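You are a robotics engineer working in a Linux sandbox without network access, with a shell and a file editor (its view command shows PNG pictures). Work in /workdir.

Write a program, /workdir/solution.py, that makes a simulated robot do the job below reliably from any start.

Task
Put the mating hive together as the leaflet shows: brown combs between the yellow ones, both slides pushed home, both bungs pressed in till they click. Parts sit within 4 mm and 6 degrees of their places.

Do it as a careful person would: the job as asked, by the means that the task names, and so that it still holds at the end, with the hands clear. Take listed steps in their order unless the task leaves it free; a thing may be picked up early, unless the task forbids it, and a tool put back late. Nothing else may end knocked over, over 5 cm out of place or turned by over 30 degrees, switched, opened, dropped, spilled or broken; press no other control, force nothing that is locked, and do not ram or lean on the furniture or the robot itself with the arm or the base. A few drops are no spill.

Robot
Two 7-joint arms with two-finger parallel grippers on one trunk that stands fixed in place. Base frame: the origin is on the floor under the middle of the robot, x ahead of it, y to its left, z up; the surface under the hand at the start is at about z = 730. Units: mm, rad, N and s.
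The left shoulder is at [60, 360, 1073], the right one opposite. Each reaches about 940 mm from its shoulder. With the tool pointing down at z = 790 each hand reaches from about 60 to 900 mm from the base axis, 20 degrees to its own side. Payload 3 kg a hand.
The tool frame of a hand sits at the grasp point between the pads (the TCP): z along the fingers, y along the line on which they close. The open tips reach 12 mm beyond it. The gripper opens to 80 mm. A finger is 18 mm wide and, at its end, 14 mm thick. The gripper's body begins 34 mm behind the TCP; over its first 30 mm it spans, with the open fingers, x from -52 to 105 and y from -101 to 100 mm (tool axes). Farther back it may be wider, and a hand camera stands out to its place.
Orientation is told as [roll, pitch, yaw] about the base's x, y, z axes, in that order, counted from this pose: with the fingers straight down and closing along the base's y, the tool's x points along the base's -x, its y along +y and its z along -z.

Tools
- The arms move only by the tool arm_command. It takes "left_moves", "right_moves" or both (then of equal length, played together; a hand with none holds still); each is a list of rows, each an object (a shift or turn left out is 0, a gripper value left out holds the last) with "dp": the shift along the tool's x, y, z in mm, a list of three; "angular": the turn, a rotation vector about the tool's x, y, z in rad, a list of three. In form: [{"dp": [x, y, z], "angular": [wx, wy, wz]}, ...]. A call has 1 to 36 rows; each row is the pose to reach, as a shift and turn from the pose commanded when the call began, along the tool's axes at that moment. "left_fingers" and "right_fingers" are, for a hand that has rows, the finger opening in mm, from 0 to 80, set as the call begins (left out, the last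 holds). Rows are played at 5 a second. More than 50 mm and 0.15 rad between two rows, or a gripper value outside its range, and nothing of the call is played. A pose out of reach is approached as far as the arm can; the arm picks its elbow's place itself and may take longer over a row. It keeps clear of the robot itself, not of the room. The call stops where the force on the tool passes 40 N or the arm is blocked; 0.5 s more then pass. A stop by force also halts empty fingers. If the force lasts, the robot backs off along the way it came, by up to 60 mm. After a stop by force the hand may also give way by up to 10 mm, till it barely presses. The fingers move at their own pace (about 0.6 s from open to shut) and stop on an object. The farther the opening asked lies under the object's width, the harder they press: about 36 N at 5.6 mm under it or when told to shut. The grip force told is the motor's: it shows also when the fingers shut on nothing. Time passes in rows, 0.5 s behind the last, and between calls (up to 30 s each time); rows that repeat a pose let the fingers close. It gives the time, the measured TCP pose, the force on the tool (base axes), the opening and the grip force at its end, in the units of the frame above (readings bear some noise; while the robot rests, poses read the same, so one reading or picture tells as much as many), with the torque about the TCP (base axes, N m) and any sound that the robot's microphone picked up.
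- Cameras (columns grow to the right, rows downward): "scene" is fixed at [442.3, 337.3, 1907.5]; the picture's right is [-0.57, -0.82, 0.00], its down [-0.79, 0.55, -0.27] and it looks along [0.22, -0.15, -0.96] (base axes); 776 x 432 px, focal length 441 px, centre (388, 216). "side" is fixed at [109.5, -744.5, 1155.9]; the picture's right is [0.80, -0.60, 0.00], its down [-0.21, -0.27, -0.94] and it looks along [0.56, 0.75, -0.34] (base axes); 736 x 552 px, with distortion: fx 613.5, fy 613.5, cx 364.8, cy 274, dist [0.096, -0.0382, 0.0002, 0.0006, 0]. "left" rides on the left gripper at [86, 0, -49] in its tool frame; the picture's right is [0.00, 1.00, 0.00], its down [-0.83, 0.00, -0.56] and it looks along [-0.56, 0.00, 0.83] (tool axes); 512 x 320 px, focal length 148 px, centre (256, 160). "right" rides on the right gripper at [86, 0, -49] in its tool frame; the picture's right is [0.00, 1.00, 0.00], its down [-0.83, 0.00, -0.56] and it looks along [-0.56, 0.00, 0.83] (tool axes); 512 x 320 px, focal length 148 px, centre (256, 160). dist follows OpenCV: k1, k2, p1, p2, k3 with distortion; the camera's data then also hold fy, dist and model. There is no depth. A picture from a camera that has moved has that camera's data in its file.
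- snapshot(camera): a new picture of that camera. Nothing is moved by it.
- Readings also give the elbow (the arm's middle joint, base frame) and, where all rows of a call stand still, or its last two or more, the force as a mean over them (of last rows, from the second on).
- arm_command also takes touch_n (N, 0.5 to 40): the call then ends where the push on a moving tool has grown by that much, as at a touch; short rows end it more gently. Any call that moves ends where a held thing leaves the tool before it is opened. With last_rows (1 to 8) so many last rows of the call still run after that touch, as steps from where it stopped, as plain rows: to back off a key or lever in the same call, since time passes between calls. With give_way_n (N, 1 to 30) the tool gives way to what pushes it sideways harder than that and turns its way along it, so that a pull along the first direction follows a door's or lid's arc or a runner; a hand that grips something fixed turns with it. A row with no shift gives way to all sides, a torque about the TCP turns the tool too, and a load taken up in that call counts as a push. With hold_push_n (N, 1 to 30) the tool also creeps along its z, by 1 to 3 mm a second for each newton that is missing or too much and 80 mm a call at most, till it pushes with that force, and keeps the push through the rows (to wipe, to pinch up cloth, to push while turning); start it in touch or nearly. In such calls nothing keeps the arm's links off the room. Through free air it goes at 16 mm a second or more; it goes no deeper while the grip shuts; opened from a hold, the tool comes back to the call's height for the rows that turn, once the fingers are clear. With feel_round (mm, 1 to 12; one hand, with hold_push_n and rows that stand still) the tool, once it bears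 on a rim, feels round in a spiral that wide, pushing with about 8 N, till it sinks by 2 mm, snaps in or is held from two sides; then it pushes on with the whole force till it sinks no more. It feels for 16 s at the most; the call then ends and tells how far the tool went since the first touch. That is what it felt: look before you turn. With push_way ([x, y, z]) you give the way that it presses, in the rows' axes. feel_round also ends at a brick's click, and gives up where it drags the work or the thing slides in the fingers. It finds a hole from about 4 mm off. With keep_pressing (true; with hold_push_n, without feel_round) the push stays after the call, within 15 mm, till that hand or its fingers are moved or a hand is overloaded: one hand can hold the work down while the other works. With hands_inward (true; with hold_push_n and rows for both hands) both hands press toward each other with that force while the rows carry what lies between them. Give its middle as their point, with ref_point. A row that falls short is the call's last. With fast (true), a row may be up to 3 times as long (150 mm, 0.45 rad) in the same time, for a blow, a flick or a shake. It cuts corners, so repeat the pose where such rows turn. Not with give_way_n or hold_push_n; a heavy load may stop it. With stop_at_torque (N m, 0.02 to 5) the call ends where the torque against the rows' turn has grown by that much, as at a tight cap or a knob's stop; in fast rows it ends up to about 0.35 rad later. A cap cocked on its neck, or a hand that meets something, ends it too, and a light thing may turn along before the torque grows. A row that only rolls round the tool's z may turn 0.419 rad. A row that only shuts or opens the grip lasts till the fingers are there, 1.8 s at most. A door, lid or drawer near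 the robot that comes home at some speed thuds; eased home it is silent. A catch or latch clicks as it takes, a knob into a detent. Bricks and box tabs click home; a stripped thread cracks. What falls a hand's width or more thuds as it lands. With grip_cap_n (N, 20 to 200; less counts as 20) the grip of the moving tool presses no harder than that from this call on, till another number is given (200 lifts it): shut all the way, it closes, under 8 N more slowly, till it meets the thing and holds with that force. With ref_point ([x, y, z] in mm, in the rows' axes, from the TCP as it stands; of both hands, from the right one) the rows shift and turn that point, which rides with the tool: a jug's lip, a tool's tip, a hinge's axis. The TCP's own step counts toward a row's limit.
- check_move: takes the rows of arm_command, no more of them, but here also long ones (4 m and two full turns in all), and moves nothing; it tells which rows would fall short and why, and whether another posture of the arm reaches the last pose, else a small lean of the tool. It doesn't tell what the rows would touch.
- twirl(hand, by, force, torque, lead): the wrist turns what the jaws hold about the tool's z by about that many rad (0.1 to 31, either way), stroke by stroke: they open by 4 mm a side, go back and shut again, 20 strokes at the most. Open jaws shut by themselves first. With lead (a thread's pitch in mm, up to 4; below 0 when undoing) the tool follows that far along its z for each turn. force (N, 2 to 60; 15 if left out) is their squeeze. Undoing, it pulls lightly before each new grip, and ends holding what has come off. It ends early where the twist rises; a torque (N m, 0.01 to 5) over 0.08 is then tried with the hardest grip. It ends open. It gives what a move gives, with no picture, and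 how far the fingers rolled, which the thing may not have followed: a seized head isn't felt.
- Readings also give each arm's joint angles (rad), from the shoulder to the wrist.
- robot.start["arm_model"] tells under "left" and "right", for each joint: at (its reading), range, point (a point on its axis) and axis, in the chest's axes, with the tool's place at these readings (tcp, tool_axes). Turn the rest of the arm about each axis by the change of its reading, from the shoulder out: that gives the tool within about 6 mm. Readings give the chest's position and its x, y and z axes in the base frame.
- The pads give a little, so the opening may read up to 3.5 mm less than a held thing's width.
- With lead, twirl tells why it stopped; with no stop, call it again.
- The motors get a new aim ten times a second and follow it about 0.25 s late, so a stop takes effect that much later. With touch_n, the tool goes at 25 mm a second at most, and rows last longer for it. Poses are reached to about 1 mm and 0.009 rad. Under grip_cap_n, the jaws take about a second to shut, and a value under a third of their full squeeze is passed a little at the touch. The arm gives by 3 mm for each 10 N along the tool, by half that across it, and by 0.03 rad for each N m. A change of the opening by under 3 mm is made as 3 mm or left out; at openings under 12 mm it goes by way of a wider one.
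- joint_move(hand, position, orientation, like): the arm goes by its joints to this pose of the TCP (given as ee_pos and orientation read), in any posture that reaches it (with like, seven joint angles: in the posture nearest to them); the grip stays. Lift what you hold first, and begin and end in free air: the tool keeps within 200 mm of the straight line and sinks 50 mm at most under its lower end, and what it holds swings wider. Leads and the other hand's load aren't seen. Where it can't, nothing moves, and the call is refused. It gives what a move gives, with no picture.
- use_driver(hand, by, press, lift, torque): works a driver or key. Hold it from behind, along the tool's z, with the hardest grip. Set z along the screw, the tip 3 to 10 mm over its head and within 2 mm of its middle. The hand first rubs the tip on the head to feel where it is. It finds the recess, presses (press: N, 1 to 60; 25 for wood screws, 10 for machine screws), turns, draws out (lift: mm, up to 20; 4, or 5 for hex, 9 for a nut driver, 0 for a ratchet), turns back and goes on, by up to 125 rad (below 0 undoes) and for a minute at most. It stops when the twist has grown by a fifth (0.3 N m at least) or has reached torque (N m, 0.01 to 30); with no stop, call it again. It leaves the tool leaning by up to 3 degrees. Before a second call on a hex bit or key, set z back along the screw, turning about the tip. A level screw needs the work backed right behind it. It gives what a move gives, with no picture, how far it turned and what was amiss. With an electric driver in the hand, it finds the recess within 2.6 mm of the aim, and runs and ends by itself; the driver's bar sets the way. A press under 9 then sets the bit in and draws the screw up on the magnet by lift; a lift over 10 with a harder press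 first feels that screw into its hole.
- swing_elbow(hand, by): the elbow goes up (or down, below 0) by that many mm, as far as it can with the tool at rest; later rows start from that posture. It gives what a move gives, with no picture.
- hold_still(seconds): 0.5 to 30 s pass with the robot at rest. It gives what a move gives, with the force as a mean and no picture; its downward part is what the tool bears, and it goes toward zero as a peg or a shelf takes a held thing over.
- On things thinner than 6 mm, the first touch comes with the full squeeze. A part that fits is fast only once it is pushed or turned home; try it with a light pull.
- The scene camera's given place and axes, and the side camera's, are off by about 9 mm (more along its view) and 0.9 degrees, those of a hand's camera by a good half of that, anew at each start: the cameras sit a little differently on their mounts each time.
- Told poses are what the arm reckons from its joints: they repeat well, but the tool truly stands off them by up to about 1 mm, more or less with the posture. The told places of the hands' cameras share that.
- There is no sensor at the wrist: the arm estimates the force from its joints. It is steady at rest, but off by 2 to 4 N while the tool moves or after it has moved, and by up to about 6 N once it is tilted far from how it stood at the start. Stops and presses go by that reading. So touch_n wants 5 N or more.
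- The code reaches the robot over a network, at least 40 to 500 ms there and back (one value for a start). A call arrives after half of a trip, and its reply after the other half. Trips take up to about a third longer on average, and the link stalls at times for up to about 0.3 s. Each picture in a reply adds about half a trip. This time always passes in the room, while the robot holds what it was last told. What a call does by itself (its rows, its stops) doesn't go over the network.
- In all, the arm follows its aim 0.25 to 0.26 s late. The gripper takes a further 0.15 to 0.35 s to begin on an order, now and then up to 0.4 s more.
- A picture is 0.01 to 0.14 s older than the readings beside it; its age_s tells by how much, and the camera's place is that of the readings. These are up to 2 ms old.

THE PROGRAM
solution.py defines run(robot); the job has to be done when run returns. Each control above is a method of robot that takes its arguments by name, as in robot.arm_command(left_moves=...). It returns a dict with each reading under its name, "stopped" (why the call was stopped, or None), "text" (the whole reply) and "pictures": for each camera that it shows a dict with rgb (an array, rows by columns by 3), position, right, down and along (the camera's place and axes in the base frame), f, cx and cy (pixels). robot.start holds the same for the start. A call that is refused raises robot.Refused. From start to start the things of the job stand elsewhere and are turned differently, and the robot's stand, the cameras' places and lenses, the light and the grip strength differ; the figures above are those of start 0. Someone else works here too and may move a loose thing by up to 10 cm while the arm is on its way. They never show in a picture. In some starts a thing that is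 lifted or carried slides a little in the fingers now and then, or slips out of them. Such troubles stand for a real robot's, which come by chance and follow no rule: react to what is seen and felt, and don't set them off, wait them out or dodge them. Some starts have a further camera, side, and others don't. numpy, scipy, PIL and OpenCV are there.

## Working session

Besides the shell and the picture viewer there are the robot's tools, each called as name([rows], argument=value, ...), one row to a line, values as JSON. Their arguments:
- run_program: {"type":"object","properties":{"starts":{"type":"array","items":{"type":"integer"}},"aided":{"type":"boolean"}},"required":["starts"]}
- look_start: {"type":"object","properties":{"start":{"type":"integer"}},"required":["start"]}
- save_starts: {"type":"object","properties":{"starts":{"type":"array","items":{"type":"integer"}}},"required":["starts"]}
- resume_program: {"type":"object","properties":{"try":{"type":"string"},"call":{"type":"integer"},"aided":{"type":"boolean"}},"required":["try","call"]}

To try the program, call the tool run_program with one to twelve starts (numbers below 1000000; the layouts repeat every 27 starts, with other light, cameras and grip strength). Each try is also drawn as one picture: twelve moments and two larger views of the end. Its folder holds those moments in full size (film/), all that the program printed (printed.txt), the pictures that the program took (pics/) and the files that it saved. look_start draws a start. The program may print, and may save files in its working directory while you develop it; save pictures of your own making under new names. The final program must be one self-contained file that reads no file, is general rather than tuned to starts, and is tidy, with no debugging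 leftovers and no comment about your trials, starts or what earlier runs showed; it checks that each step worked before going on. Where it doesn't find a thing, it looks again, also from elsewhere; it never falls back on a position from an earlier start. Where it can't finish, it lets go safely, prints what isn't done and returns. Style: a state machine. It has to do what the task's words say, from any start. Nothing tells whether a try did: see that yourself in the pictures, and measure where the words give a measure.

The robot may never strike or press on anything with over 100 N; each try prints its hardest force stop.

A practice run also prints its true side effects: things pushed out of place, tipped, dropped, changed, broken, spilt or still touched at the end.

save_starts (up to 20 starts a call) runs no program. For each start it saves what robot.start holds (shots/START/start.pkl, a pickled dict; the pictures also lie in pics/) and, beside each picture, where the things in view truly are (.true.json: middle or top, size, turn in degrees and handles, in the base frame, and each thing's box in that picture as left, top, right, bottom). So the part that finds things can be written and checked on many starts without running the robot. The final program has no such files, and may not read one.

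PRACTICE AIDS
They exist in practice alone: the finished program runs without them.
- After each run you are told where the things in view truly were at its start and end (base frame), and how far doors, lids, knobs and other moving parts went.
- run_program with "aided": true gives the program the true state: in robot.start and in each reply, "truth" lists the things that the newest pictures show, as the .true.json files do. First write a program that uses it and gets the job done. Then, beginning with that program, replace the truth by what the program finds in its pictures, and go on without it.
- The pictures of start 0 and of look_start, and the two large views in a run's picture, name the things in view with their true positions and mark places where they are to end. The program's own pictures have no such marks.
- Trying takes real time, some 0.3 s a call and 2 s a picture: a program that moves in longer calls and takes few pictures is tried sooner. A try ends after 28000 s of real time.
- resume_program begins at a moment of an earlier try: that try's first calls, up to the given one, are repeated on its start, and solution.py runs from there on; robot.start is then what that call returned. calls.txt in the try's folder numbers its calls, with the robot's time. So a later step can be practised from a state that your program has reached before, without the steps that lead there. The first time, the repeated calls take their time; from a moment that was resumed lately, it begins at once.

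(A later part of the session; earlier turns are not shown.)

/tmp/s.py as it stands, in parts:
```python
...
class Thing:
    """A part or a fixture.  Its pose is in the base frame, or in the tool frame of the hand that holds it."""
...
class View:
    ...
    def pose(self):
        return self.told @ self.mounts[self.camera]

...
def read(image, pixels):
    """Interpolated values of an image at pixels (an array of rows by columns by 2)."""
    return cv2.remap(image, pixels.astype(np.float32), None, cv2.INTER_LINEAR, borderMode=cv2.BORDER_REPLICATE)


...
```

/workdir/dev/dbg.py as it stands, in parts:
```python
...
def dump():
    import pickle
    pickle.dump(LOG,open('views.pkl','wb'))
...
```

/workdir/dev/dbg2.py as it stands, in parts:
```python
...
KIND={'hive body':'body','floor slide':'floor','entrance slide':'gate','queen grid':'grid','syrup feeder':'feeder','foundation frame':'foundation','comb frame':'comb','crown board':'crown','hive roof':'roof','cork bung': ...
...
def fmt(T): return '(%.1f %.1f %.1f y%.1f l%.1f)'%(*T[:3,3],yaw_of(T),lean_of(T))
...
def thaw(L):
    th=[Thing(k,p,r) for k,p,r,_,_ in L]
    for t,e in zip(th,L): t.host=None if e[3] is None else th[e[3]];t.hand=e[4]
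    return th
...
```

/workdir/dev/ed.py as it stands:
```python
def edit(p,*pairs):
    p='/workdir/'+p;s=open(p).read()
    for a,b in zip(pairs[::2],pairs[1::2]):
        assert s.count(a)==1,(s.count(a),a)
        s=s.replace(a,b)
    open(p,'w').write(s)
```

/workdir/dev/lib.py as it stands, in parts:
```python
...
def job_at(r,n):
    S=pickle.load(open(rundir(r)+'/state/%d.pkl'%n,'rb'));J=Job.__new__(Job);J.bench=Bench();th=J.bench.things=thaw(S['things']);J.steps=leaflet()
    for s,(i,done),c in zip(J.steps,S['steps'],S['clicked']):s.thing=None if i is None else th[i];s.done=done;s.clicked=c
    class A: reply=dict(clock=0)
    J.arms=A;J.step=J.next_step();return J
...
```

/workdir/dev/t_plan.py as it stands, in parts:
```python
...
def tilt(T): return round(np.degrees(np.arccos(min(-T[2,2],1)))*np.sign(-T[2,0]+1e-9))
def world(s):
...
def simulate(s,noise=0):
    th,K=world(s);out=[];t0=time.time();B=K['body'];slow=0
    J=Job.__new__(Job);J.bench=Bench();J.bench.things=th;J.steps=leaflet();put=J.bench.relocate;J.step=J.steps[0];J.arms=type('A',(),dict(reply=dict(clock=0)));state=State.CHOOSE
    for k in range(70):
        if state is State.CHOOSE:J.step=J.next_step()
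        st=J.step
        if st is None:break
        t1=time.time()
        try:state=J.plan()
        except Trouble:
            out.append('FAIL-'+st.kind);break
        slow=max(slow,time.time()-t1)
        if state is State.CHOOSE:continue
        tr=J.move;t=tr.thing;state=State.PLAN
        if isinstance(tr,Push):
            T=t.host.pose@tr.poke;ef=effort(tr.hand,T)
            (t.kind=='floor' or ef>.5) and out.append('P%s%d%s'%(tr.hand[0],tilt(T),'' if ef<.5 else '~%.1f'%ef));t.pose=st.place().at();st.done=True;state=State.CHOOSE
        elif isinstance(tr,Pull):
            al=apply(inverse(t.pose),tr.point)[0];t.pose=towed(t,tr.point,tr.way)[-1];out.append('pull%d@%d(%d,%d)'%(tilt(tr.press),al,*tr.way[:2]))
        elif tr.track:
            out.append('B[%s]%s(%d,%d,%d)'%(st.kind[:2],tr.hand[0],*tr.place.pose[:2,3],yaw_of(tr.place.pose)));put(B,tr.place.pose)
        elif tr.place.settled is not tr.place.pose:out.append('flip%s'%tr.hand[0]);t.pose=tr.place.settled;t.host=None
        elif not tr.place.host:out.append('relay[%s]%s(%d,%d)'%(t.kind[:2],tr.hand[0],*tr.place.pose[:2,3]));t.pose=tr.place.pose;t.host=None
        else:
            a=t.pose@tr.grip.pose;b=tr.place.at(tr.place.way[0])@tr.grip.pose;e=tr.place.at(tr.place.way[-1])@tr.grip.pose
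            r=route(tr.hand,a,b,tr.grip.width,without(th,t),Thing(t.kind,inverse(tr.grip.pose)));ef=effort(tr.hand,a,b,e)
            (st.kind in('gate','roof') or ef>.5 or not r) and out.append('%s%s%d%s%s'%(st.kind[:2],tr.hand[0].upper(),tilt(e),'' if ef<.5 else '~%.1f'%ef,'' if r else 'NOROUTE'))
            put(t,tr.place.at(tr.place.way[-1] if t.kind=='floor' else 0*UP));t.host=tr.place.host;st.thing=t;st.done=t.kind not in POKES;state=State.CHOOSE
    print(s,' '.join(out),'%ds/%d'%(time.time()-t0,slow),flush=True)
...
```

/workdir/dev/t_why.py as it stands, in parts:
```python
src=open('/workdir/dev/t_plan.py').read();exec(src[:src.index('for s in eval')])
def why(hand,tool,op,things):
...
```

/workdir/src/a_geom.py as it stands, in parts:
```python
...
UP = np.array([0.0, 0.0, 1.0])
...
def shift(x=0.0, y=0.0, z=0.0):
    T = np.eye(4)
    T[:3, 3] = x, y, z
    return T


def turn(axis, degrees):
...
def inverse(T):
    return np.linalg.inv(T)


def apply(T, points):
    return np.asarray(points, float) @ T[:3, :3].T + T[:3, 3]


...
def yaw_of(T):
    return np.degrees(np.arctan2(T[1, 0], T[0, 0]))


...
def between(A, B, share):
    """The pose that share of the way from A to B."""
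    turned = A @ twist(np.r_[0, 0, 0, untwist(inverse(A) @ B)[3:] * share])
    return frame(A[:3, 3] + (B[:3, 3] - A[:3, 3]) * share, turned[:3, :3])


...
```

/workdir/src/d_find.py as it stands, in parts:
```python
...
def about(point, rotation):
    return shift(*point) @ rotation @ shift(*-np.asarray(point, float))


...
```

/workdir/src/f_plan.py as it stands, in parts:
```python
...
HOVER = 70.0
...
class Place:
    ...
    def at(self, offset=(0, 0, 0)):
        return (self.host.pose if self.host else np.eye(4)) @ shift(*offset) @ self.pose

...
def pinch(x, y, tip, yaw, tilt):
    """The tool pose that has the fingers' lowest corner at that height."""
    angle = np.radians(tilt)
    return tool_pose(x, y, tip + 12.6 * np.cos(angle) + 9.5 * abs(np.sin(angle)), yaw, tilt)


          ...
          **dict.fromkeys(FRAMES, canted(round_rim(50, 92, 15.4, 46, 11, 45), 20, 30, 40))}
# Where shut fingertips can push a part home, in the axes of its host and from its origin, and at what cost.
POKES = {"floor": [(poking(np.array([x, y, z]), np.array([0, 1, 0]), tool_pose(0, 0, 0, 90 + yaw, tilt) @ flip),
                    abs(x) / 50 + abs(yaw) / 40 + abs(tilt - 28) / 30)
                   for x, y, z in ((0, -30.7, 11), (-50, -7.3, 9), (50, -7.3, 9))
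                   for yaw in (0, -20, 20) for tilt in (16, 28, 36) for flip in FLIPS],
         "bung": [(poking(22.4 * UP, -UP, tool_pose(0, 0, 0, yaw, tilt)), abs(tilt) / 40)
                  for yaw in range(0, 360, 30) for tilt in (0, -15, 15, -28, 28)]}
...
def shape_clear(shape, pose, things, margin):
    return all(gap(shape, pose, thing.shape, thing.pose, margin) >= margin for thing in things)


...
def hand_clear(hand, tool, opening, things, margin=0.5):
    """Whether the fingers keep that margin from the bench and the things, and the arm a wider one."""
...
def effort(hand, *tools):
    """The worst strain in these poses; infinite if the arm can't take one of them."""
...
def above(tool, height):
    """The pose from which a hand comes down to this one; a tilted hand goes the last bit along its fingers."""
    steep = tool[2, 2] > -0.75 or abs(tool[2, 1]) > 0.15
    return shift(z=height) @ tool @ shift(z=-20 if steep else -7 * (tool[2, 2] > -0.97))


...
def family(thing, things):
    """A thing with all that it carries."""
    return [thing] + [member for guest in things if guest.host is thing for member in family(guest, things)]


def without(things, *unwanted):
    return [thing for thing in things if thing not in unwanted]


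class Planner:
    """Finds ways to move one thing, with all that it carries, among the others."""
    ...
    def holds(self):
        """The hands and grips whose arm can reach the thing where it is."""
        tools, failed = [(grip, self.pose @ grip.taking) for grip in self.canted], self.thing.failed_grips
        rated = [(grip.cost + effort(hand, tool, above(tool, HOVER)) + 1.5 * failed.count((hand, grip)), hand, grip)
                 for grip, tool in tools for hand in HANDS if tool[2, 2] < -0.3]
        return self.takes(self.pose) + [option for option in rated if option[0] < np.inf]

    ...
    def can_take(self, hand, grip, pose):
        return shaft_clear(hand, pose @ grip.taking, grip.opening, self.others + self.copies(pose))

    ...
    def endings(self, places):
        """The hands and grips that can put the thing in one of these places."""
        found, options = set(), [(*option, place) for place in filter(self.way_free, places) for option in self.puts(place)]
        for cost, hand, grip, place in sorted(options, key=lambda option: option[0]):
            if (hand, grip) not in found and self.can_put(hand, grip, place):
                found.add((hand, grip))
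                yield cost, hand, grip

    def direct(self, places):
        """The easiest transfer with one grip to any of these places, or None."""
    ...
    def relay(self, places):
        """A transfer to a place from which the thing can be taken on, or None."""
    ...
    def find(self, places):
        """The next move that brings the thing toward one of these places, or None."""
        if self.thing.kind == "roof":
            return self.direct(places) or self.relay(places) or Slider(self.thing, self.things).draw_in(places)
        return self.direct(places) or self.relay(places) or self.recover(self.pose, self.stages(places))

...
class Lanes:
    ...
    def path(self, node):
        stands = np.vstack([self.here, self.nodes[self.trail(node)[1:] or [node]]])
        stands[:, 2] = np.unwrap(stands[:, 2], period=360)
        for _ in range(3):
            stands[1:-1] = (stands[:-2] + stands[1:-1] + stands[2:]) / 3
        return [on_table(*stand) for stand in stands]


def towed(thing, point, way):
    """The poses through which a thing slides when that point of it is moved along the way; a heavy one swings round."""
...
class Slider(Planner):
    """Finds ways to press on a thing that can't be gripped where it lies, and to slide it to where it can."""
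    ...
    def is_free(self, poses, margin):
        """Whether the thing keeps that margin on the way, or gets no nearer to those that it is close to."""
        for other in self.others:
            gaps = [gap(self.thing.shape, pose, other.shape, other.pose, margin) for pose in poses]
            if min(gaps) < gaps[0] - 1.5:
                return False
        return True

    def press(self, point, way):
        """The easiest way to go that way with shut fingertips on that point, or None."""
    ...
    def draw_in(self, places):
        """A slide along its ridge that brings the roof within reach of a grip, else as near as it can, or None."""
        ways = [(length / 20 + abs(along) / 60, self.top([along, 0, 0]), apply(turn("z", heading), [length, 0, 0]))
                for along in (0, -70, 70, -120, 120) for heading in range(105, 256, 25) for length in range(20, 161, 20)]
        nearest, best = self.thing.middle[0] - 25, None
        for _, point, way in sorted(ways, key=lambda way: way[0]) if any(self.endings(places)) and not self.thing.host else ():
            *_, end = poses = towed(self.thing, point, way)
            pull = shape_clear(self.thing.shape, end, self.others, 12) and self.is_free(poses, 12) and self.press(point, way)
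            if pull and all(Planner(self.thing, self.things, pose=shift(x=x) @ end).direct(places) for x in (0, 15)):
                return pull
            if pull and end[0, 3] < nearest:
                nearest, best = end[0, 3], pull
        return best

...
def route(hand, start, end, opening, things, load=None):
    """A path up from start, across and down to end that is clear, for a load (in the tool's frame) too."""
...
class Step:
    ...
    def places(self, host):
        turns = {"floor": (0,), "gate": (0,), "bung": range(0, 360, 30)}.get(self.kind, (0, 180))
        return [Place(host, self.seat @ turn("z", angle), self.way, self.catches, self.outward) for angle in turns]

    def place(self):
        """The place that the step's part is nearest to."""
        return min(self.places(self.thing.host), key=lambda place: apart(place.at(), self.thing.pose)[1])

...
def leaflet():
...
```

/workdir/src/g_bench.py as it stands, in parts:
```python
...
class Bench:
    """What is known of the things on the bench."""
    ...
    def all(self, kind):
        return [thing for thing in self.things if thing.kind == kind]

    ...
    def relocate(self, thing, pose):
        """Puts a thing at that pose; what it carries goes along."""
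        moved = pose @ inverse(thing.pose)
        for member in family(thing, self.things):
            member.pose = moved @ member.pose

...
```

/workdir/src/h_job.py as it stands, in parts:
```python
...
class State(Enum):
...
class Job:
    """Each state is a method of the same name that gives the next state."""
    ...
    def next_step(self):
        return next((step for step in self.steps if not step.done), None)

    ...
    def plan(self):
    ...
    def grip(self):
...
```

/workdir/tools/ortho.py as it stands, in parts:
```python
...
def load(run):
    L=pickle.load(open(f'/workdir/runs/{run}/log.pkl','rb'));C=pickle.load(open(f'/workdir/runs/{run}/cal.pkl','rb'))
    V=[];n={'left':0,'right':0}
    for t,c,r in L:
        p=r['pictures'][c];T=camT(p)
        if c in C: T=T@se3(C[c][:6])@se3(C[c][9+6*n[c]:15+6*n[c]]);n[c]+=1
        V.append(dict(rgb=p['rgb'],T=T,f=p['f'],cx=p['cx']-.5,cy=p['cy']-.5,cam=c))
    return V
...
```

```bash
cd /workdir && cat > dev/t_mv.py <<'E'
# python dev/t_mv.py KIND LAYOUTS N [part nparts]
import sys;ARG=sys.argv[1:];sys.argv=sys.argv[:1]
exec(open('/workdir/dev/t_plan.py').read())
import copy
def freeze(J):
    th=J.bench.things
    return dict(things=[(t.kind,t.pose,t.rests,th.index(t.host) if t.host in th else None,t.hand) for t in th],steps=[(th.index(s.thing) if s.thing in th else None,s.done) for s in J.steps])
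def melt(S):
    J=Job.__new__(Job);J.bench=Bench();th=J.bench.things=thaw(S['things']);J.steps=leaflet();J.arms=type('A',(),dict(reply=dict(clock=0)))
    for s,(i,done) in zip(J.steps,S['steps']):s.thing=None if i is None else th[i];s.done=done
    return J
def advance(J,stop=None,note=None):
    out=[];state=State.CHOOSE;put=J.bench.relocate;th=J.bench.things;B=J.bench.all('body')[0]
    for k in range(90):
        if state is State.CHOOSE:J.step=J.next_step()
        st=J.step
        if st is None or stop and stop(st):break
        S=freeze(J)
        try:state=J.plan()
        except Trouble:
            out.append('FAIL-'+st.kind);break
        if state is State.FINISH:out.append('FAIL-LOOP-'+st.kind);break
        if state is State.CHOOSE:continue
        tr=J.move;t=tr.thing;state=State.PLAN
        if note is not None and not t.host:note.setdefault(th.index(t),S)
        if isinstance(tr,Push):t.pose=st.place().at();st.done=True;state=State.CHOOSE
        elif isinstance(tr,Pull):
            put(t,towed(t,tr.point,tr.way)[-1]);out.append('pull[%s]%d(%d,%d)'%(t.kind[:2],tilt(tr.press),*tr.way[:2]))
        elif tr.track:
            out.append('B[%s]%s(%d,%d,%d)'%(st.kind[:2],tr.hand[0],*tr.place.pose[:2,3],yaw_of(tr.place.pose)));put(B,tr.place.pose)
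        elif tr.place.settled is not tr.place.pose:out.append('flip%s'%tr.hand[0]);t.pose=tr.place.settled;t.host=None
        elif not tr.place.host:out.append('relay[%s]%s(%d,%d)'%(t.kind[:2],tr.hand[0],*tr.place.pose[:2,3]));t.pose=tr.place.pose;t.host=None
        else:
            a=t.pose@tr.grip.pose;b=tr.place.at(tr.place.way[0])@tr.grip.pose;e=tr.place.at(tr.place.way[-1])@tr.grip.pose
            r=route(tr.hand,a,b,tr.grip.width,without(th,t),Thing(t.kind,inverse(tr.grip.pose)));ef=effort(tr.hand,a,b,e)
            out.append('%s%s%d%s%s'%(st.kind[:2],tr.hand[0].upper(),tilt(a),'' if ef<.5 else '~%.1f'%ef,'' if r else 'NOROUTE'))
            put(t,tr.place.at(tr.place.way[-1] if t.kind=='floor' else 0*UP));t.host=tr.place.host
            if t.host.kind==st.host:st.thing=t;st.done=t.kind not in POKES
            state=State.CHOOSE
    return out
def notes(s):
    f='/workdir/dev/notes/%d.pkl'%s
    if not os.path.exists(f):
        th,K=world(s);J=Job.__new__(Job);J.bench=Bench();J.bench.things=th;J.steps=leaflet();J.arms=type('A',(),dict(reply=dict(clock=0)))
        note={};advance(J,None,note);os.makedirs('/workdir/dev/notes',exist_ok=True);pickle.dump(note,open(f,'wb'))
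    return pickle.load(open(f,'rb'))
def case(s,kind,k):
    rng=np.random.default_rng(1000*s+k)
    c=[(i,S) for i,S in notes(s).items() if S['things'][i][0]==kind]
    if not c:return None
    i,S=c[k%len(c)];J=melt(S);t=J.bench.things[i];fam=family(t,J.bench.things);others=without(J.bench.things,*fam)
    for _ in range(200):
        a=rng.uniform(0,2*np.pi);d=rng.uniform(50,100)*np.array([np.cos(a),np.sin(a),0]);p=shift(*d)@about(t.middle,turn('z',rng.normal()*2))@t.pose
        c=apply(p,t.shape.corners)
        if c[:,0].min()>511 and abs(c[:,1]).max()<640 and shape_clear(t.shape,p,others,GAPM) and all(shape_clear(t.shape,between(t.pose,p,u),others,0.5) for u in(.25,.5,.75)):break
    else:return None
    J.bench.relocate(t,p);return J,t,d
GAPM=8
if ARG:
    kinds,L,N=ARG[0].split(','),eval(ARG[1]),eval(ARG[2]);part,nparts=(int(ARG[3]),int(ARG[4])) if len(ARG)>3 else (0,1)
    for s in list(L)[part::nparts]:
      for kind in kinds:
        for k in (range(N) if isinstance(N,int) else N):
            r=case(s,kind,k)
            if not r:continue
            J,t,d=r;m=t.middle;t0=time.time();first=J.steps.index(J.next_step())
            last={'body':max(first,2),'bung':11}.get(kind,first)
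            out=advance(J,lambda st:J.steps.index(st)>last)
            print(kind,s,k,'d(%d,%d) at(%d,%d)'%(*d[:2],*m[:2]),' '.join(out),'%ds'%(time.time()-t0),flush=True)
E
cat > dev/tm <<'E'
#!/bin/bash
export OMP_NUM_THREADS=1 OPENBLAS_NUM_THREADS=1; cd /workdir
python dev/t_mv.py "$1" "$2" "$3" 0 2 > /tmp/a & python dev/t_mv.py "$1" "$2" "$3" 1 2 > /tmp/b; wait; cat /tmp/a /tmp/b > /tmp/tm_$1.txt; echo "$(wc -l < /tmp/tm_$1.txt) cases"; grep -E "FAIL|NOROUTE" /tmp/tm_$1.txt
E
chmod +x dev/tm; time timeout 570 dev/tm feeder "range(27)" 1
```

```text
27 cases
real	5m35.706s
user	9m43.918s
sys	0m3.460s
```

```bash
cd /workdir && time timeout 575 dev/tm crown "range(27)" 6; cat /tmp/a /tmp/b | grep -c . ; cat /tmp/a /tmp/b | grep FAIL
```

```text
162 cases
crown 2 2 d(75,-63) at(891,385) FAIL-crown 51s
crown 1 4 d(55,55) at(890,488) FAIL-crown 58s
crown 17 1 d(54,-57) at(892,337) FAIL-crown 56s
crown 21 3 d(97,-19) at(896,335) FAIL-crown 54s
162
crown 2 2 d(75,-63) at(891,385) FAIL-crown 51s
crown 1 4 d(55,55) at(890,488) FAIL-crown 58s
crown 17 1 d(54,-57) at(892,337) FAIL-crown 56s
crown 21 3 d(97,-19) at(896,335) FAIL-crown 54s
real	2m58.085s
user	3m54.928s
sys	0m0.680s
```

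```bash
cd /workdir && (for k in bung gate feeder; do dev/tm $k "range(27)" 6; done; for k in roof floor body; do dev/tm $k "range(27)" 4; done) > /tmp/all_tm.txt 2>&1 &
sleep 570; cat /tmp/all_tm.txt
```

```text
162 cases
```

```bash
cd /workdir && cat > /tmp/a.py <<'E'
import sys;sys.argv=sys.argv[:1]
exec(open('/workdir/dev/t_mv.py').read())
def why(J,t):
    P=Planner(t,J.bench.things);st=J.next_step();places=st.places(J.bench.all(st.host)[0])
    print(fmt(t.pose),[ (x.kind,fmt(x.pose)) for x in J.bench.things if x.kind=='leaflet'])
    print(' holds',[(round(c,1),h,tilt(t.pose@g.pose),g.opening,P.can_take(h,g,t.pose)) for c,h,g in P.holds])
    print(' endings',[(round(c,1),h,tilt(places[0].at()@g.pose),g.opening) for c,h,g in P.endings(places)][:12])
    for c,h,g in P.holds[:4]:
        tool=t.pose@g.taking
        print('  ',[ (o.kind,z) for o in P.others for z in (0,10,40,70,110) if not hand_clear(h,above(tool,z),g.opening,[o])])
for s,k in ((2,2),(1,4),(17,1),(21,3)):
    J,t,d=case(s,'crown',k);why(J,t)
J=job_at('051_start296',309);why(J,J.bench.all('crown')[0])
E
python /tmp/a.py; cat /tmp/all_tm.txt
```

```text
(891.0 385.9 730.0 y84.2 l0.0) [('leaflet', '(985.7 367.2 729.0 y-90.8 l0.0)')]
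 holds [(0.7, 'left', 20, 78, False), (1.2, 'left', -20, 78, False), (1.3, 'left', 30, 78, False)]
 endings [(0.0, 'left', 0, 40), (0.0, 'right', 0, 40), (0.0, 'left', 0, 40), (0.0, 'right', 0, 40), (0.1, 'left', 10, 40), (0.1, 'right', 10, 40), (0.1, 'left', 10, 40), (0.1, 'right', 10, 40), (0.1, 'right', -10, 40), (0.1, 'right', -10, 40), (0.2, 'left', 0, 78), (0.2, 'left', 0, 78)]
   []
   []
   [('rack', 0), ('rack', 10)]
(890.0 488.3 730.0 y-91.1 l0.0) [('leaflet', '(973.4 396.2 729.0 y-96.4 l0.0)')]
 holds [(1.1, 'left', 20, 78, False), (1.2, 'left', 30, 78, False), (1.7, 'left', -20, 78, False)]
 endings [(0.1, 'left', 10, 40), (0.1, 'left', 10, 40), (0.2, 'left', 20, 40), (0.2, 'left', 20, 40), (0.3, 'left', 10, 78), (0.3, 'left', -10, 78), (0.3, 'right', 10, 78), (0.3, 'right', -10, 78), (0.3, 'left', 10, 78), (0.3, 'left', -10, 78), (0.3, 'right', 10, 78), (0.3, 'right', -10, 78)]
   []
   [('rack', 0), ('rack', 10)]
   []
(892.3 337.9 730.0 y-94.7 l0.0) [('leaflet', '(997.9 403.8 729.0 y-96.5 l0.0)')]
 holds [(0.7, 'left', 20, 78, False), (1.0, 'left', -20, 78, False), (1.4, 'left', 30, 78, False), (1.7, 'left', -30, 78, False)]
 endings [(0.0, 'right', 0, 40), (0.0, 'right', 0, 40), (0.1, 'right', 10, 40), (0.1, 'right', 10, 40), (0.2, 'left', 10, 40), (0.2, 'left', 10, 40), (0.2, 'right', 0, 78), (0.2, 'right', 0, 78), (0.2, 'right', 20, 40), (0.2, 'right', 20, 40), (0.2, 'left', 20, 40), (0.2, 'left', 20, 40)]
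   []
   []
   [('rack', 0), ('rack', 10)]
   [('rack', 0), ('rack', 10)]
(896.9 335.5 730.0 y-91.2 l0.0) [('leaflet', '(977.3 367.2 729.0 y-91.4 l0.0)')]
 holds [(0.9, 'left', 20, 78, False), (1.0, 'left', -20, 78, False), (1.3, 'left', 30, 78, False), (1.4, 'left', -30, 78, False)]
 endings [(0.0, 'right', 0, 40), (0.0, 'right', 0, 40), (0.1, 'left', 10, 40), (0.1, 'right', 10, 40), (0.1, 'right', -10, 40), (0.1, 'left', 10, 40), (0.1, 'right', 10, 40), (0.1, 'right', -10, 40), (0.1, 'left', 0, 40), (0.1, 'left', 0, 40), (0.2, 'right', 0, 78), (0.2, 'right', 0, 78)]
   []
   []
   [('rack', 0), ('rack', 10)]
   [('rack', 0), ('rack', 10)]
(912.2 311.5 730.0 y-104.0 l0.0) [('leaflet', '(1042.9 279.2 729.0 y-90.1 l0.0)')]
 holds [(1.4, 'left', 30, 78, False)]
 endings [(0.2, 'right', 20, 40), (0.2, 'right', 20, 40), (0.2, 'right', 10, 40), (0.2, 'right', 10, 40), (0.3, 'right', -10, 78), (0.3, 'right', -10, 78), (0.3, 'right', 10, 78), (0.3, 'right', 10, 78), (0.4, 'right', 20, 78), (0.4, 'right', -20, 78), (0.4, 'right', 20, 78), (0.4, 'right', -20, 78)]
   [('rack', 0), ('rack', 10)]
162 cases
```

```bash
cd /workdir && cat > /tmp/a.py <<'E'
import sys;sys.argv=sys.argv[:1]
exec(open('/workdir/dev/t_mv.py').read())
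def why(J,t):
    P=Planner(t,J.bench.things);st=J.next_step();places=st.places(J.bench.all(st.host)[0])
    for c,h,g in P.holds[:4]:
        tool=t.pose@g.taking
        print('  ',tilt(tool),[ (o.kind,z) for o in J.bench.things for z in (-1,2,10,20,40,70,110) if not hand_clear(h,above(tool,z) if z>0 else tool,g.opening,[o])])
for s,k in ((2,2),(1,4),(17,1),(21,3)):
    J,t,d=case(s,'crown',k);why(J,t);print()
J=job_at('051_start296',309);why(J,J.bench.all('crown')[0])
E
python /tmp/a.py; cat /tmp/all_tm.txt
```

```text
   20 [('rack', -1)]
   -20 [('rack', -1)]
   30 [('rack', -1), ('rack', 2), ('rack', 10), ('rack', 20)]

   20 [('rack', -1)]
   30 [('rack', -1), ('rack', 2), ('rack', 10)]
   -20 [('rack', -1)]

   20 [('rack', -1)]
   -20 [('rack', -1)]
   30 [('rack', -1), ('rack', 2), ('rack', 10), ('rack', 20)]
   -30 [('rack', -1), ('rack', 2), ('rack', 10), ('rack', 20)]

   20 [('rack', -1)]
   -20 [('rack', -1)]
   30 [('rack', -1), ('rack', 2), ('rack', 10), ('rack', 20)]
   -30 [('rack', -1), ('rack', 2), ('rack', 10), ('rack', 20)]

   30 [('rack', -1), ('rack', 2), ('rack', 10), ('rack', 20)]
162 cases
```

```bash
sleep 560; cat /tmp/all_tm.txt; cat /tmp/a /tmp/b | tail -30
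```

```text
162 cases
96 cases
162 cases
roof 14 1 d(57,-69) at(1008,-308) pull[ro]36(-100,0) roR-30 10s
roof 14 2 d(47,58) at(998,-180) pull[ro]24(-41,-154) pull[ro]-24(-54,25) roR-30 14s
roof 14 3 d(90,-20) at(1041,-259) pull[ro]45(-145,-67) roR-30 15s
roof 16 0 d(83,34) at(999,-311) pull[ro]36(-120,0) roR-30 12s
roof 16 1 d(20,94) at(936,-251) pull[ro]36(-51,-61) roR-30 2s
roof 16 2 d(7,71) at(923,-274) pull[ro]36(-38,-45) roR-30 1s
roof 16 3 d(-49,-53) at(866,-399) roR10 0s
roof 18 0 d(62,10) at(1005,-344) pull[ro]-36(-89,107) roR-30 14s
roof 18 1 d(-35,40) at(907,-314) pull[ro]24(-36,-16) roR10 0s
roof 18 2 d(-51,-6) at(891,-361) pull[ro]-24(-18,8) roR10 0s
roof 18 3 d(70,61) at(1013,-293) pull[ro]-24(-108,50) roR-30 12s
roof 20 0 d(-93,-15) at(853,-376) roR10 0s
roof 1 0 d(-79,-10) at(760,-321) roR-30 0s
roof 1 1 d(-38,-33) at(801,-344) roR-30 0s
roof 1 2 d(49,10) at(889,-300) pull[ro]-24(-54,-25) roR-20~0.8 2s
roof 1 3 d(-46,-74) at(793,-385) roR-30 0s
roof 3 0 d(-61,25) at(831,-337) roR0 0s
roof 3 1 d(79,-45) at(972,-408) pull[ro]36(-100,0) roR-30 12s
roof 3 2 d(45,61) at(938,-301) pull[ro]36(-72,-33) roR-10~0.9 4s
roof 3 3 d(87,35) at(980,-327) pull[ro]36(-120,0) roR-30 13s
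roof 5 0 d(63,23) at(928,-460) pull[ro]36(-60,0) roR-20~0.6 2s
roof 5 1 d(10,87) at(875,-396) roR-20~0.9 0s
roof 5 2 d(32,55) at(897,-428) pull[ro]-24(-25,30) roR-20~0.6 1s
roof 5 3 d(-44,35) at(820,-448) roR0 0s
roof 7 0 d(-66,-10) at(855,-306) roR-30 0s
roof 7 1 d(11,-86) at(933,-382) pull[ro]-36(-90,42) roR-30 8s
roof 7 2 d(-85,-9) at(836,-305) roR-30 0s
roof 7 3 d(-57,-4) at(864,-300) roR-30 0s
roof 9 0 d(2,56) at(907,-379) pull[ro]-36(-80,0) roR0 4s
roof 9 1 d(45,-47) at(950,-483) pull[ro]45(-145,-67) roR-20 19s
```

```bash
sleep 575; cat /tmp/all_tm.txt
```

```text
162 cases
96 cases
162 cases
```

```bash
cat /tmp/a /tmp/b | grep -v ' [0-9]s$' | tail -40; ps aux | grep t_mv | head
```

```text
roof 2 2 d(75,-63) at(997,-423) pull[ro]36(-77,91) roR-30~1.1 15s
roof 14 1 d(57,-69) at(1008,-308) pull[ro]36(-100,0) roR-30 10s
roof 14 2 d(47,58) at(998,-180) pull[ro]24(-41,-154) pull[ro]-24(-54,25) roR-30 14s
roof 14 3 d(90,-20) at(1041,-259) pull[ro]45(-145,-67) roR-30 15s
roof 16 0 d(83,34) at(999,-311) pull[ro]36(-120,0) roR-30 12s
roof 18 0 d(62,10) at(1005,-344) pull[ro]-36(-89,107) roR-30 14s
roof 18 3 d(70,61) at(1013,-293) pull[ro]-24(-108,50) roR-30 12s
roof 20 1 d(81,37) at(1028,-323) FAIL-roof 651s
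roof 22 2 d(67,-34) at(966,-364) pull[ro]36(-120,0) roR10 12s
roof 22 3 d(86,6) at(985,-323) pull[ro]36(-126,-59) roR10~0.7 14s
roof 24 1 d(77,17) at(1005,-268) pull[ro]24(-102,-122) pull[ro]24(-20,0) roR10 13s
roof 24 2 d(77,-19) at(1005,-305) pull[ro]24(-102,-122) pull[ro]-24(-25,30) roR10 14s
roof 26 0 d(52,81) at(1017,-318) pull[ro]24(-108,-50) pull[ro]36(-41,-154) roR10~0.7 15s
roof 26 1 d(92,-28) at(1057,-428) pull[ro]45(-145,-67) pull[ro]36(-54,25) roR10 19s
roof 3 1 d(79,-45) at(972,-408) pull[ro]36(-100,0) roR-30 12s
roof 3 3 d(87,35) at(980,-327) pull[ro]36(-120,0) roR-30 13s
roof 9 1 d(45,-47) at(950,-483) pull[ro]45(-145,-67) roR-20 19s
roof 9 2 d(58,-29) at(963,-465) FAIL-roof 667s
agent    19995  0.0  0.0   4320  2684 ?        S    06:35   0:00 grep t_mv
```

```bash
cd /workdir && cat > /tmp/a.py <<'E'
import sys;sys.argv=sys.argv[:1]
exec(open('/workdir/dev/t_mv.py').read())
def top(things,name,extra=()):
    im=np.full((900,1400,3),255,'u1')
    def px(p): return np.c_[700-p[:,1],1300-p[:,0]].astype(np.int32)
    for t in things:
        for c in t.shape.solids: cv2.polylines(im,[cv2.convexHull(px(apply(t.pose,c)))],True,(0,0,200) if t.kind=='roof' else (0,0,0),1)
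    cv2.line(im,(0,789),(1400,789),(200,0,0));return im
ims=[]
for s,k in ((20,1),(9,2)):
    J,t,d=case(s,'roof',k);ims.append(top(J.bench.things,''))
    S=Slider(t,J.bench.things);places=J.next_step().places(J.bench.all('body')[0])
    print(fmt(t.pose),'endings',len(list(S.endings(places))))
    for along in (0,-70,70,-120,120,-145,145):
        p=S.top([along,0,0]);print(along,p.round(),[ (S.press(p,np.array([-20.,0,0])) is not None)], min(effort('right',pinch(*p+10*UP,y,ti),shift(z=HOVER)@pinch(*p+10*UP,y,ti)) for y in range(0,360,15) for ti in (24,-24,36,-36,45,55)))
        print('   ',[(h,max([l for l in range(0,161,20) if l==0 or S.is_free(towed(t,p,apply(turn('z',h),[l,0,0])),12) and shape_clear(t.shape,towed(t,p,apply(turn('z',h),[l,0,0]))[-1],S.others,12)])) for h in range(105,256,25)])
cv2.imwrite('v/a.png',np.vstack([i[150:820] for i in ims]))
E
python /tmp/a.py
```

```text
(1028.4 -323.2 730.0 y71.5 l0.0) endings 20
0 [1028. -323.  819.] [False] inf
    [(105, 160), (130, 160), (155, 140), (180, 140), (205, 160), (230, 160), (255, 160)]
-70 [1006. -390.  819.] [False] inf
    [(105, 160), (130, 140), (155, 120), (180, 160), (205, 160), (230, 160), (255, 160)]
70 [1051. -257.  819.] [False] inf
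    [(105, 160), (130, 160), (155, 140), (180, 140), (205, 160), (230, 160), (255, 160)]
-120 [ 990. -437.  819.] [False] inf
    [(105, 160), (130, 160), (155, 140), (180, 160), (205, 160), (230, 160), (255, 160)]
120 [1066. -209.  819.] [False] inf
    [(105, 160), (130, 160), (155, 160), (180, 160), (205, 160), (230, 160), (255, 160)]
-145 [ 982. -461.  819.] [False] inf
    [(105, 160), (130, 160), (155, 160), (180, 160), (205, 160), (230, 160), (255, 160)]
145 [1074. -186.  819.] [False] inf
    [(105, 160), (130, 160), (155, 160), (180, 160), (205, 160), (230, 160), (255, 160)]
(963.2 -465.4 730.0 y-88.3 l0.0) endings 14
0 [ 963. -465.  819.] [False] inf
    [(105, 160), (130, 120), (155, 160), (180, 140), (205, 160), (230, 160), (255, 160)]
-70 [ 961. -395.  819.] [False] 1.51835865902945
    [(105, 160), (130, 120), (155, 140), (180, 120), (205, 160), (230, 160), (255, 160)]
70 [ 965. -535.  819.] [False] inf
    [(105, 160), (130, 160), (155, 160), (180, 160), (205, 160), (230, 160), (255, 160)]
-120 [ 960. -345.  819.] [False] 1.4463346951392162
    [(105, 160), (130, 140), (155, 140), (180, 140), (205, 160), (230, 160), (255, 160)]
120 [ 967. -585.  819.] [False] inf
    [(105, 160), (130, 160), (155, 160), (180, 160), (205, 160), (230, 160), (255, 160)]
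-145 [ 959. -320.  819.] [False] 1.4271106606345514
    [(105, 160), (130, 140), (155, 160), (180, 160), (205, 160), (230, 160), (255, 160)]
145 [ 967. -610.  819.] [False] inf
    [(105, 160), (130, 160), (155, 160), (180, 160), (205, 160), (230, 160), (255, 160)]
```

View /workdir/v/a.png

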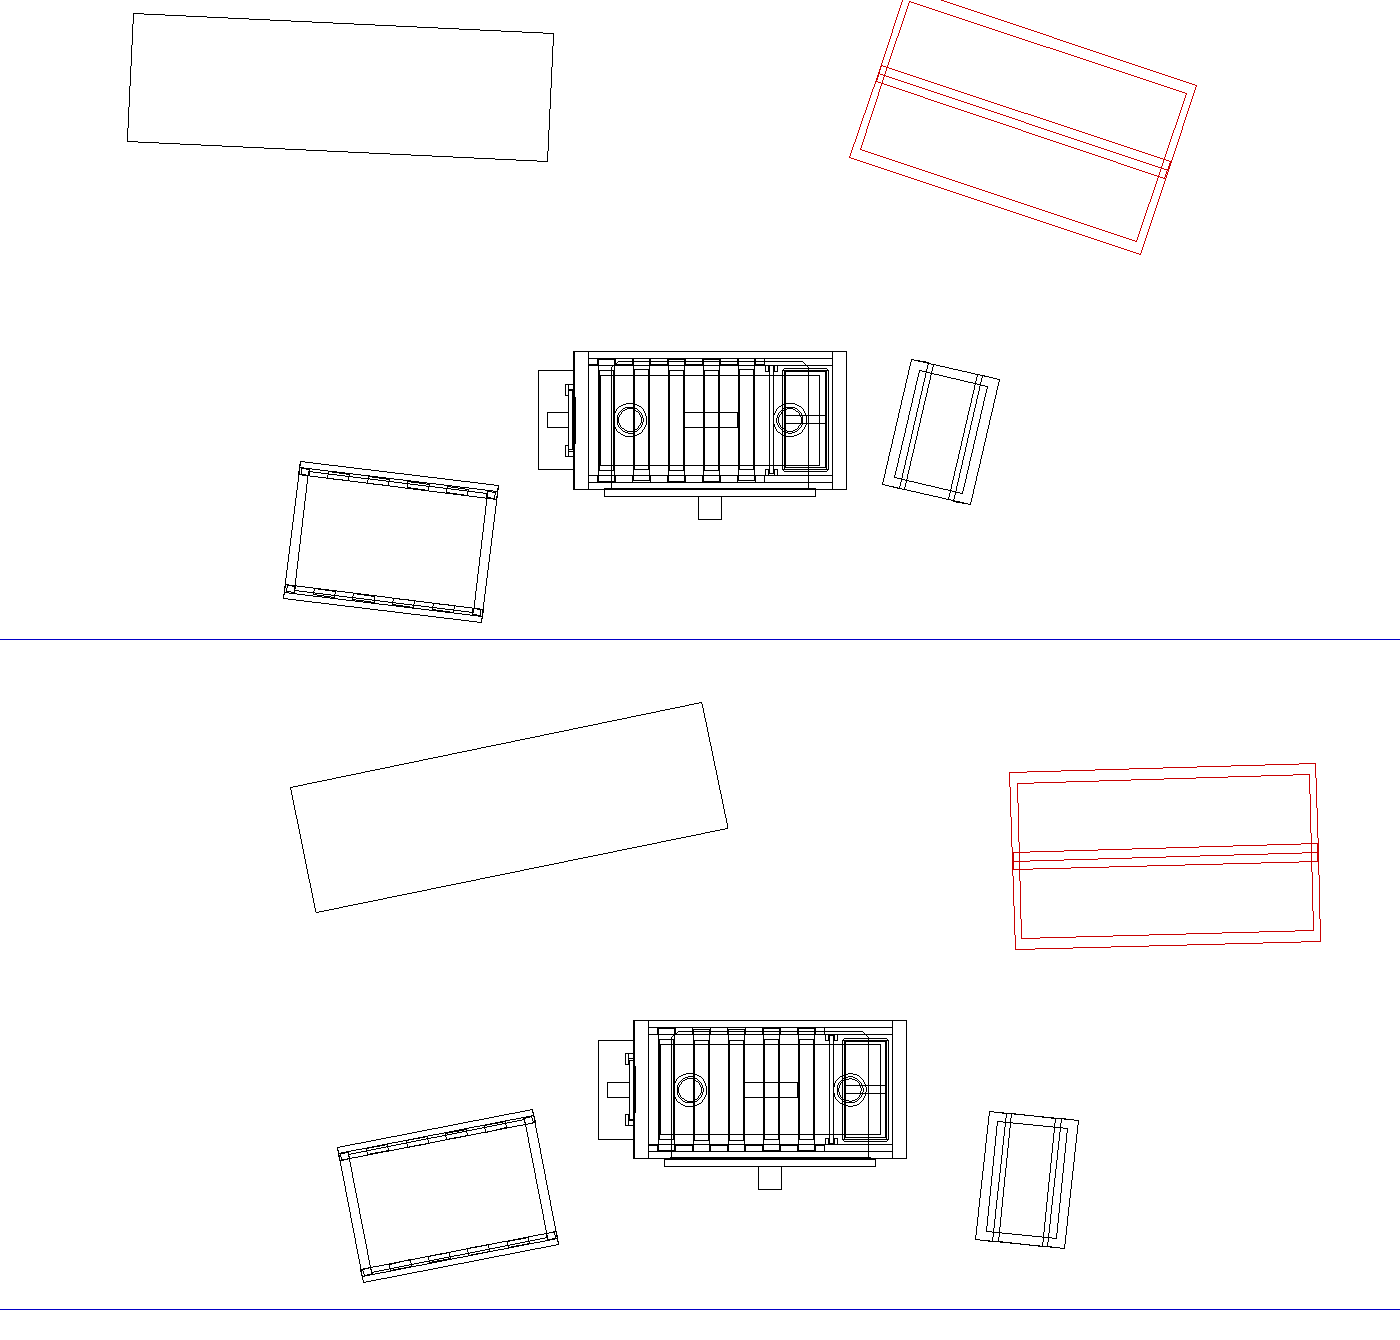

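```bash
cd /workdir && cat /tmp/all_tm.txt; cat > /tmp/e.py <<'E'
exec(open('dev/ed.py').read())
edit('src/f_plan.py','''        """A slide along its ridge that brings the roof within reach of a grip, else as near as it can, or None."""
        ways = [(length / 20 + abs(along) / 60, self.top([along, 0, 0]), apply(turn("z", heading), [length, 0, 0]))
                for along in (0, -70, 70, -120, 120) for heading in range(105, 256, 25) for length in range(20, 161, 20)]
''','''        """A slide that brings the roof or the crown board within reach of a grip, else as near as it can, or None."""
        ways = [(length / 20 + cost, self.top([x, y, 0]), apply(turn("z", heading), [length, 0, 0]))
                for x, y, cost in DRAWS[self.thing.kind] for heading in range(105, 256, 25) for length in range(20, 161, 20)]
''','''        if self.thing.kind == "roof":
            return self.direct(places) or self.relay(places) or Slider''','''        if self.thing.kind in DRAWS:
            return self.direct(places) or self.relay(places) or Slider''',
'''# Where shut fingertips can push a part home''','''# Where shut fingertips can press on a part to draw it in, from its middle, and at what cost.
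DRAWS = {"roof": [(x, y, abs(x) / 60 + abs(y) / 4) for x in (0, -70, 70, -120, 120) for y in (0, -50, 50)],
         "crown": [(x, y, abs(x) / 60) for x in (0, -112, 112) for y in (-52, 52)]}
# Where shut fingertips can push a part home''')
E
python /tmp/e.py; cat /tmp/a /tmp/b | grep FAIL; (time python dev/t_mv.py crown "[2]" "[2]"; python dev/t_mv.py crown "[1]" "[4]";python dev/t_mv.py crown "[17]" "[1]";python dev/t_mv.py crown "[21]" "[3]"; python dev/t_mv.py roof "[20]" "[1]"; python dev/t_mv.py roof "[9]" "[2]") 2>&1 | grep -v '^$'
```

```text
162 cases
96 cases
162 cases
roof 20 1 d(81,37) at(1028,-323) FAIL-roof 651s
roof 9 2 d(58,-29) at(963,-465) FAIL-roof 667s
crown 2 2 d(75,-63) at(891,385) pull[cr]12(-10,38) crL20 1s
real	0m2.763s
user	0m2.820s
sys	0m0.060s
crown 1 4 d(55,55) at(890,488) pull[cr]12(-12,15) crL20 0s
crown 17 1 d(54,-57) at(892,337) pull[cr]12(-25,30) crL10 1s
crown 21 3 d(97,-19) at(896,335) pull[cr]12(-36,16) crL10 1s
roof 20 1 d(81,37) at(1028,-323) pull[ro]36(-89,-107) pull[ro]-36(-100,0) roR10 51s
roof 9 2 d(58,-29) at(963,-465) pull[ro]-24(-126,59) roR0 37s
```

```bash
cd /workdir && ./mk2 "dict(calls=1500, sb=12, clock=3200, resume=('runs/051_start296',309))"; sed -n '309,310p' runs/051_start296/calls.txt; grep -n "PLAN \[roof\]" -A1 runs/051_start{295,299,300,304}/log.txt | cut -c1-200
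```

```text
309 570.3 s snapshot
310 600.5 s snapshot
runs/051_start295/log.txt:517:PLAN [roof] #351 636s cpu55
runs/051_start295/log.txt-518-   plan PULL roof right (937.4 -386.5 730.0 y-156.8 l0.0) [ 937. -386.  819.] [-73.  34.   0.] tilt 36
--
runs/051_start295/log.txt:552:PLAN [roof] #363 669s cpu62
runs/051_start295/log.txt-553-   plan PULL roof right (916.9 -337.0 730.0 y-156.7 l0.0) [ 917. -337.  819.] [-54.  25.   0.] tilt 36
--
runs/051_start295/log.txt:562:PLAN [roof] #372 689s cpu65
runs/051_start295/log.txt-563-   plan roof right (871.4 -313.9 730.0 y-157.9 l0.0) -> (731.1 -14.0 841.5 y-89.1 l0.0) grip [ 0.  0. 84.]  tilt 10
--
runs/051_start299/log.txt:613:PLAN [roof] #424 920s cpu103
runs/051_start299/log.txt-614-   plan PULL roof right (921.6 -358.9 730.0 y-155.3 l0.0) [ 922. -359.  819.] [-54.  25.   0.] tilt 36
--
runs/051_start299/log.txt:624:PLAN [roof] #434 944s cpu106
runs/051_start299/log.txt-625-   plan roof right (870.3 -334.2 730.0 y-154.8 l0.0) -> (731.5 -10.1 841.5 y-90.0 l0.0) grip [ 0.  0. 84.]  tilt 10
--
runs/051_start300/log.txt:601:PLAN [roof] #418 892s cpu62
runs/051_start300/log.txt-602-   plan PULL roof right (893.4 -363.2 730.0 y-65.2 l0.0) [ 893. -363.  819.] [-18.   8.   0.] tilt 24
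--
runs/051_start300/log.txt:611:PLAN [roof] #427 913s cpu62
runs/051_start300/log.txt-612-   plan roof right (877.5 -355.4 730.0 y-65.7 l0.0) -> (732.6 -12.9 841.5 y89.7 l0.0) grip [ 0.  0. 86.]  tilt 30
--
runs/051_start304/log.txt:570:PLAN [roof] #395 704s cpu54
runs/051_start304/log.txt-571-   plan PULL roof right (921.7 -296.4 730.0 y-104.9 l0.0) [ 922. -296.  819.] [-73. -34.   0.] tilt 36
--
runs/051_start304/log.txt:581:PLAN [roof] #405 727s cpu57
runs/051_start304/log.txt-582-   plan roof right (848.1 -327.0 730.0 y-100.7 l0.0) -> (771.0 10.4 841.5 y-79.8 l0.0) grip [ 0.  0. 86.]  tilt 30
```

resume_program(try="051_start296", call=309, aided=true)

```text
start 296: the program ran to its end; ended at 852 s after 155 calls; force stops 1, the hardest at 43 N; side effects: none; picture: runs/052_start296/film.png
truly, at the start (base frame, mm): hive body middle [879.0, -15.0, 792.0], turned -101.0 degrees; floor slide middle [678.0, -37.0, 740.0], turned -93.0 degrees; entrance slide middle [678.0, -194.0, 772.0], turned -86.0 degrees; queen grid middle [682.0, -258.0, 788.0], turned -86.0 degrees; syrup feeder middle [652.0, -362.0, 779.0], turned -78.0 degrees; foundation frame middle [648.0, 157.0, 794.0], turned -92.0 degrees; comb frame middle [652.0, 277.0, 794.0], turned -92.0 degrees; comb frame middle [649.0, 197.0, 794.0], turned -92.0 degrees; comb frame middle [647.0, 117.0, 794.0], turned -92.0 degrees; foundation frame middle [651.0, 237.0, 794.0], turned -92.0 degrees; crown board middle [847.0, 332.0, 743.0], turned -104.0 degrees; hive roof middle [965.0, -400.0, 775.0], turned 157.0 degrees; cork bung middle [749.0, -380.0, 741.0], turned -23.0 degrees; cork bung middle [727.0, -464.0, 741.0], turned -137.0 degrees; frame rack middle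 [649.0, 197.0, 783.0], turned -92.0 degrees; slotted block middle [680.0, -231.0, 743.0], turned -86.0 degrees
truly, at the end (base frame, mm): hive body middle [793.0, -15.0, 792.0], turned -100.0 degrees; floor slide middle [768.0, -29.0, 748.0], turned -100.0 degrees; entrance slide middle [817.0, 115.0, 785.0], turned -100.0 degrees; queen grid middle [780.0, -92.0, 800.0], turned -100.0 degrees; syrup feeder middle [772.0, -128.0, 797.0], turned -100.0 degrees; foundation frame middle [809.0, 68.0, 805.0], turned -100.0 degrees; comb frame middle [795.0, -1.0, 805.0], turned -100.0 degrees; comb frame middle [802.0, 34.0, 805.0], turned -100.0 degrees; comb frame middle [790.0, -34.0, 805.0], turned -100.0 degrees; foundation frame middle [784.0, -69.0, 805.0], turned 80.0 degrees; crown board middle [791.0, -33.0, 868.0], turned -100.0 degrees; hive roof middle [790.0, -33.0, 886.0], turned -100.0 degrees; cork bung middle [806.0, 46.0, 866.0], turned -4.0 degrees; cork bung middle [777.0, -111.0, 866.0], turned -118.0 degrees; frame rack middle [649.0, 197.0, 783.0], turned -92.0 degrees; slotted block middle [680.0, -231.0, 743.0], turned -86.0 degrees
```

```bash
cd /workdir && dev/lg 052_start296 309 16; ./mk2 "dict(calls=1500, sb=3, clock=3200, resume=('runs/051_start304',395))"; echo 'DRAWS["roof"]=[d for d in DRAWS["roof"] if d[1]]' >> solution.py; sed -n '395,396p' runs/051_start304/calls.txt
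```

```text
CHOOSE [floor slide] #309 0s cpu1
PLAN [crown board] #309 0s cpu1
   plan PULL crown left (912.2 311.5 730.0 y-104.0 l0.0) [862. 324. 737.] [-20.   0.   0.] tilt 12
PULL [crown board] #309 0s cpu1
     #310 573s l 7r {fingers: 0.0} [861.6, 323.5, 831.3] F[-0.4, -2.5, -0.6] op0.0  
   see v[311, 312] crown m0.79 w0.74 n308 g1.1 d[-0.1 -0.   0. ] 0.1deg err[ 0.  -0.5  0. ] yaw-104/-104 tilt0
     #313 576s l 9r  [862.1, 324.1, 761.7] F[2.3, -1.8, 1.0] op0.0  
     #314 580s l 24r {touch_n: 7} [862.5, 323.9, 752.0] F[1.6, -1.6, -0.4] op0.0 [stopped in row 15 (left hand): TOUCH] 
     #315 582s l 7r {hold_push_n: 12} [845.2, 324.2, 752.1] F[0.9, 1.1, 18.5] op0.0  
     #316 584s l 8r  [844.3, 324.9, 812.5] F[0.8, -0.1, -2.8] op0.0  
   see v[317, 318] crown m0.79 w0.74 n305 g1.0 d[6.9 4.4 0. ] 4.3deg err[-0.4  0.2  0. ] yaw-99/-100 tilt0
PLAN [crown board] #318 584s cpu2
   plan PULL crown left (901.6 316.2 730.0 y-99.8 l0.0) [850. 325. 737.] [-36.  17.   0.] tilt 12
PULL [crown board] #318 584s cpu3
     #319 592s l 29r {fingers: 0.0} [850.2, 324.4, 831.4] F[-0.3, -1.1, -1.0] op0.0  
   see v[320, 321] crown m0.85 w0.81 n259 g0.9 d[ 0.6 -0.8  0. ] 0.0deg err[ 0.2 -0.6  0. ] yaw-99/-100 tilt0
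395 703.9 s snapshot
396 708.1 s arm_command
```

resume_program(try="051_start304", call=395, aided=true)

```text
start 304: the program ran to its end; ended at 775 s after 42 calls; force stops 0; side effects: none; picture: runs/053_start304/film.png
truly, at the start (base frame, mm): hive body middle [851.0, 99.0, 792.0], turned 89.0 degrees; floor slide middle [635.0, 53.0, 740.0], turned -96.0 degrees; entrance slide middle [626.0, -103.0, 772.0], turned -75.0 degrees; queen grid middle [642.0, -165.0, 788.0], turned -75.0 degrees; syrup feeder middle [704.0, -432.0, 779.0], turned 78.0 degrees; foundation frame middle [614.0, 251.0, 794.0], turned -90.0 degrees; comb frame middle [613.0, 371.0, 794.0], turned -90.0 degrees; comb frame middle [613.0, 291.0, 794.0], turned -90.0 degrees; comb frame middle [614.0, 211.0, 794.0], turned -90.0 degrees; foundation frame middle [613.0, 331.0, 794.0], turned -90.0 degrees; crown board middle [823.0, 445.0, 743.0], turned 65.0 degrees; hive roof middle [922.0, -296.0, 775.0], turned -105.0 degrees; cork bung middle [591.0, -375.0, 741.0], turned -4.0 degrees; cork bung middle [623.0, -239.0, 741.0], turned 131.0 degrees; frame rack middle [613.0, 291.0, 783.0], turned -90.0 degrees; slotted block middle [635.0, -139.0, 743.0], turned -75.0 degrees
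truly, at the end (base frame, mm): hive body middle [767.0, 28.0, 792.0], turned -80.0 degrees; floor slide middle [749.0, 7.0, 748.0], turned -80.0 degrees; entrance slide middle [745.0, 158.0, 785.0], turned -80.0 degrees; queen grid middle [780.0, -50.0, 800.0], turned -80.0 degrees; syrup feeder middle [787.0, -86.0, 797.0], turned 100.0 degrees; foundation frame middle [753.0, 112.0, 805.0], turned -80.0 degrees; comb frame middle [765.0, 43.0, 805.0], turned -80.0 degrees; comb frame middle [758.0, 77.0, 805.0], turned -80.0 degrees; comb frame middle [771.0, 8.0, 805.0], turned 100.0 degrees; foundation frame middle [778.0, -27.0, 805.0], turned 100.0 degrees; crown board middle [772.0, 11.0, 868.0], turned -79.0 degrees; hive roof middle [771.0, 11.0, 886.0], turned -80.0 degrees; cork bung middle [787.0, -68.0, 867.0], turned 67.0 degrees; cork bung middle [757.0, 89.0, 866.0], turned 82.0 degrees; frame rack middle [613.0, 291.0, 783.0], turned -90.0 degrees; slotted block middle [635.0, -139.0, 743.0], turned -75.0 degrees
```

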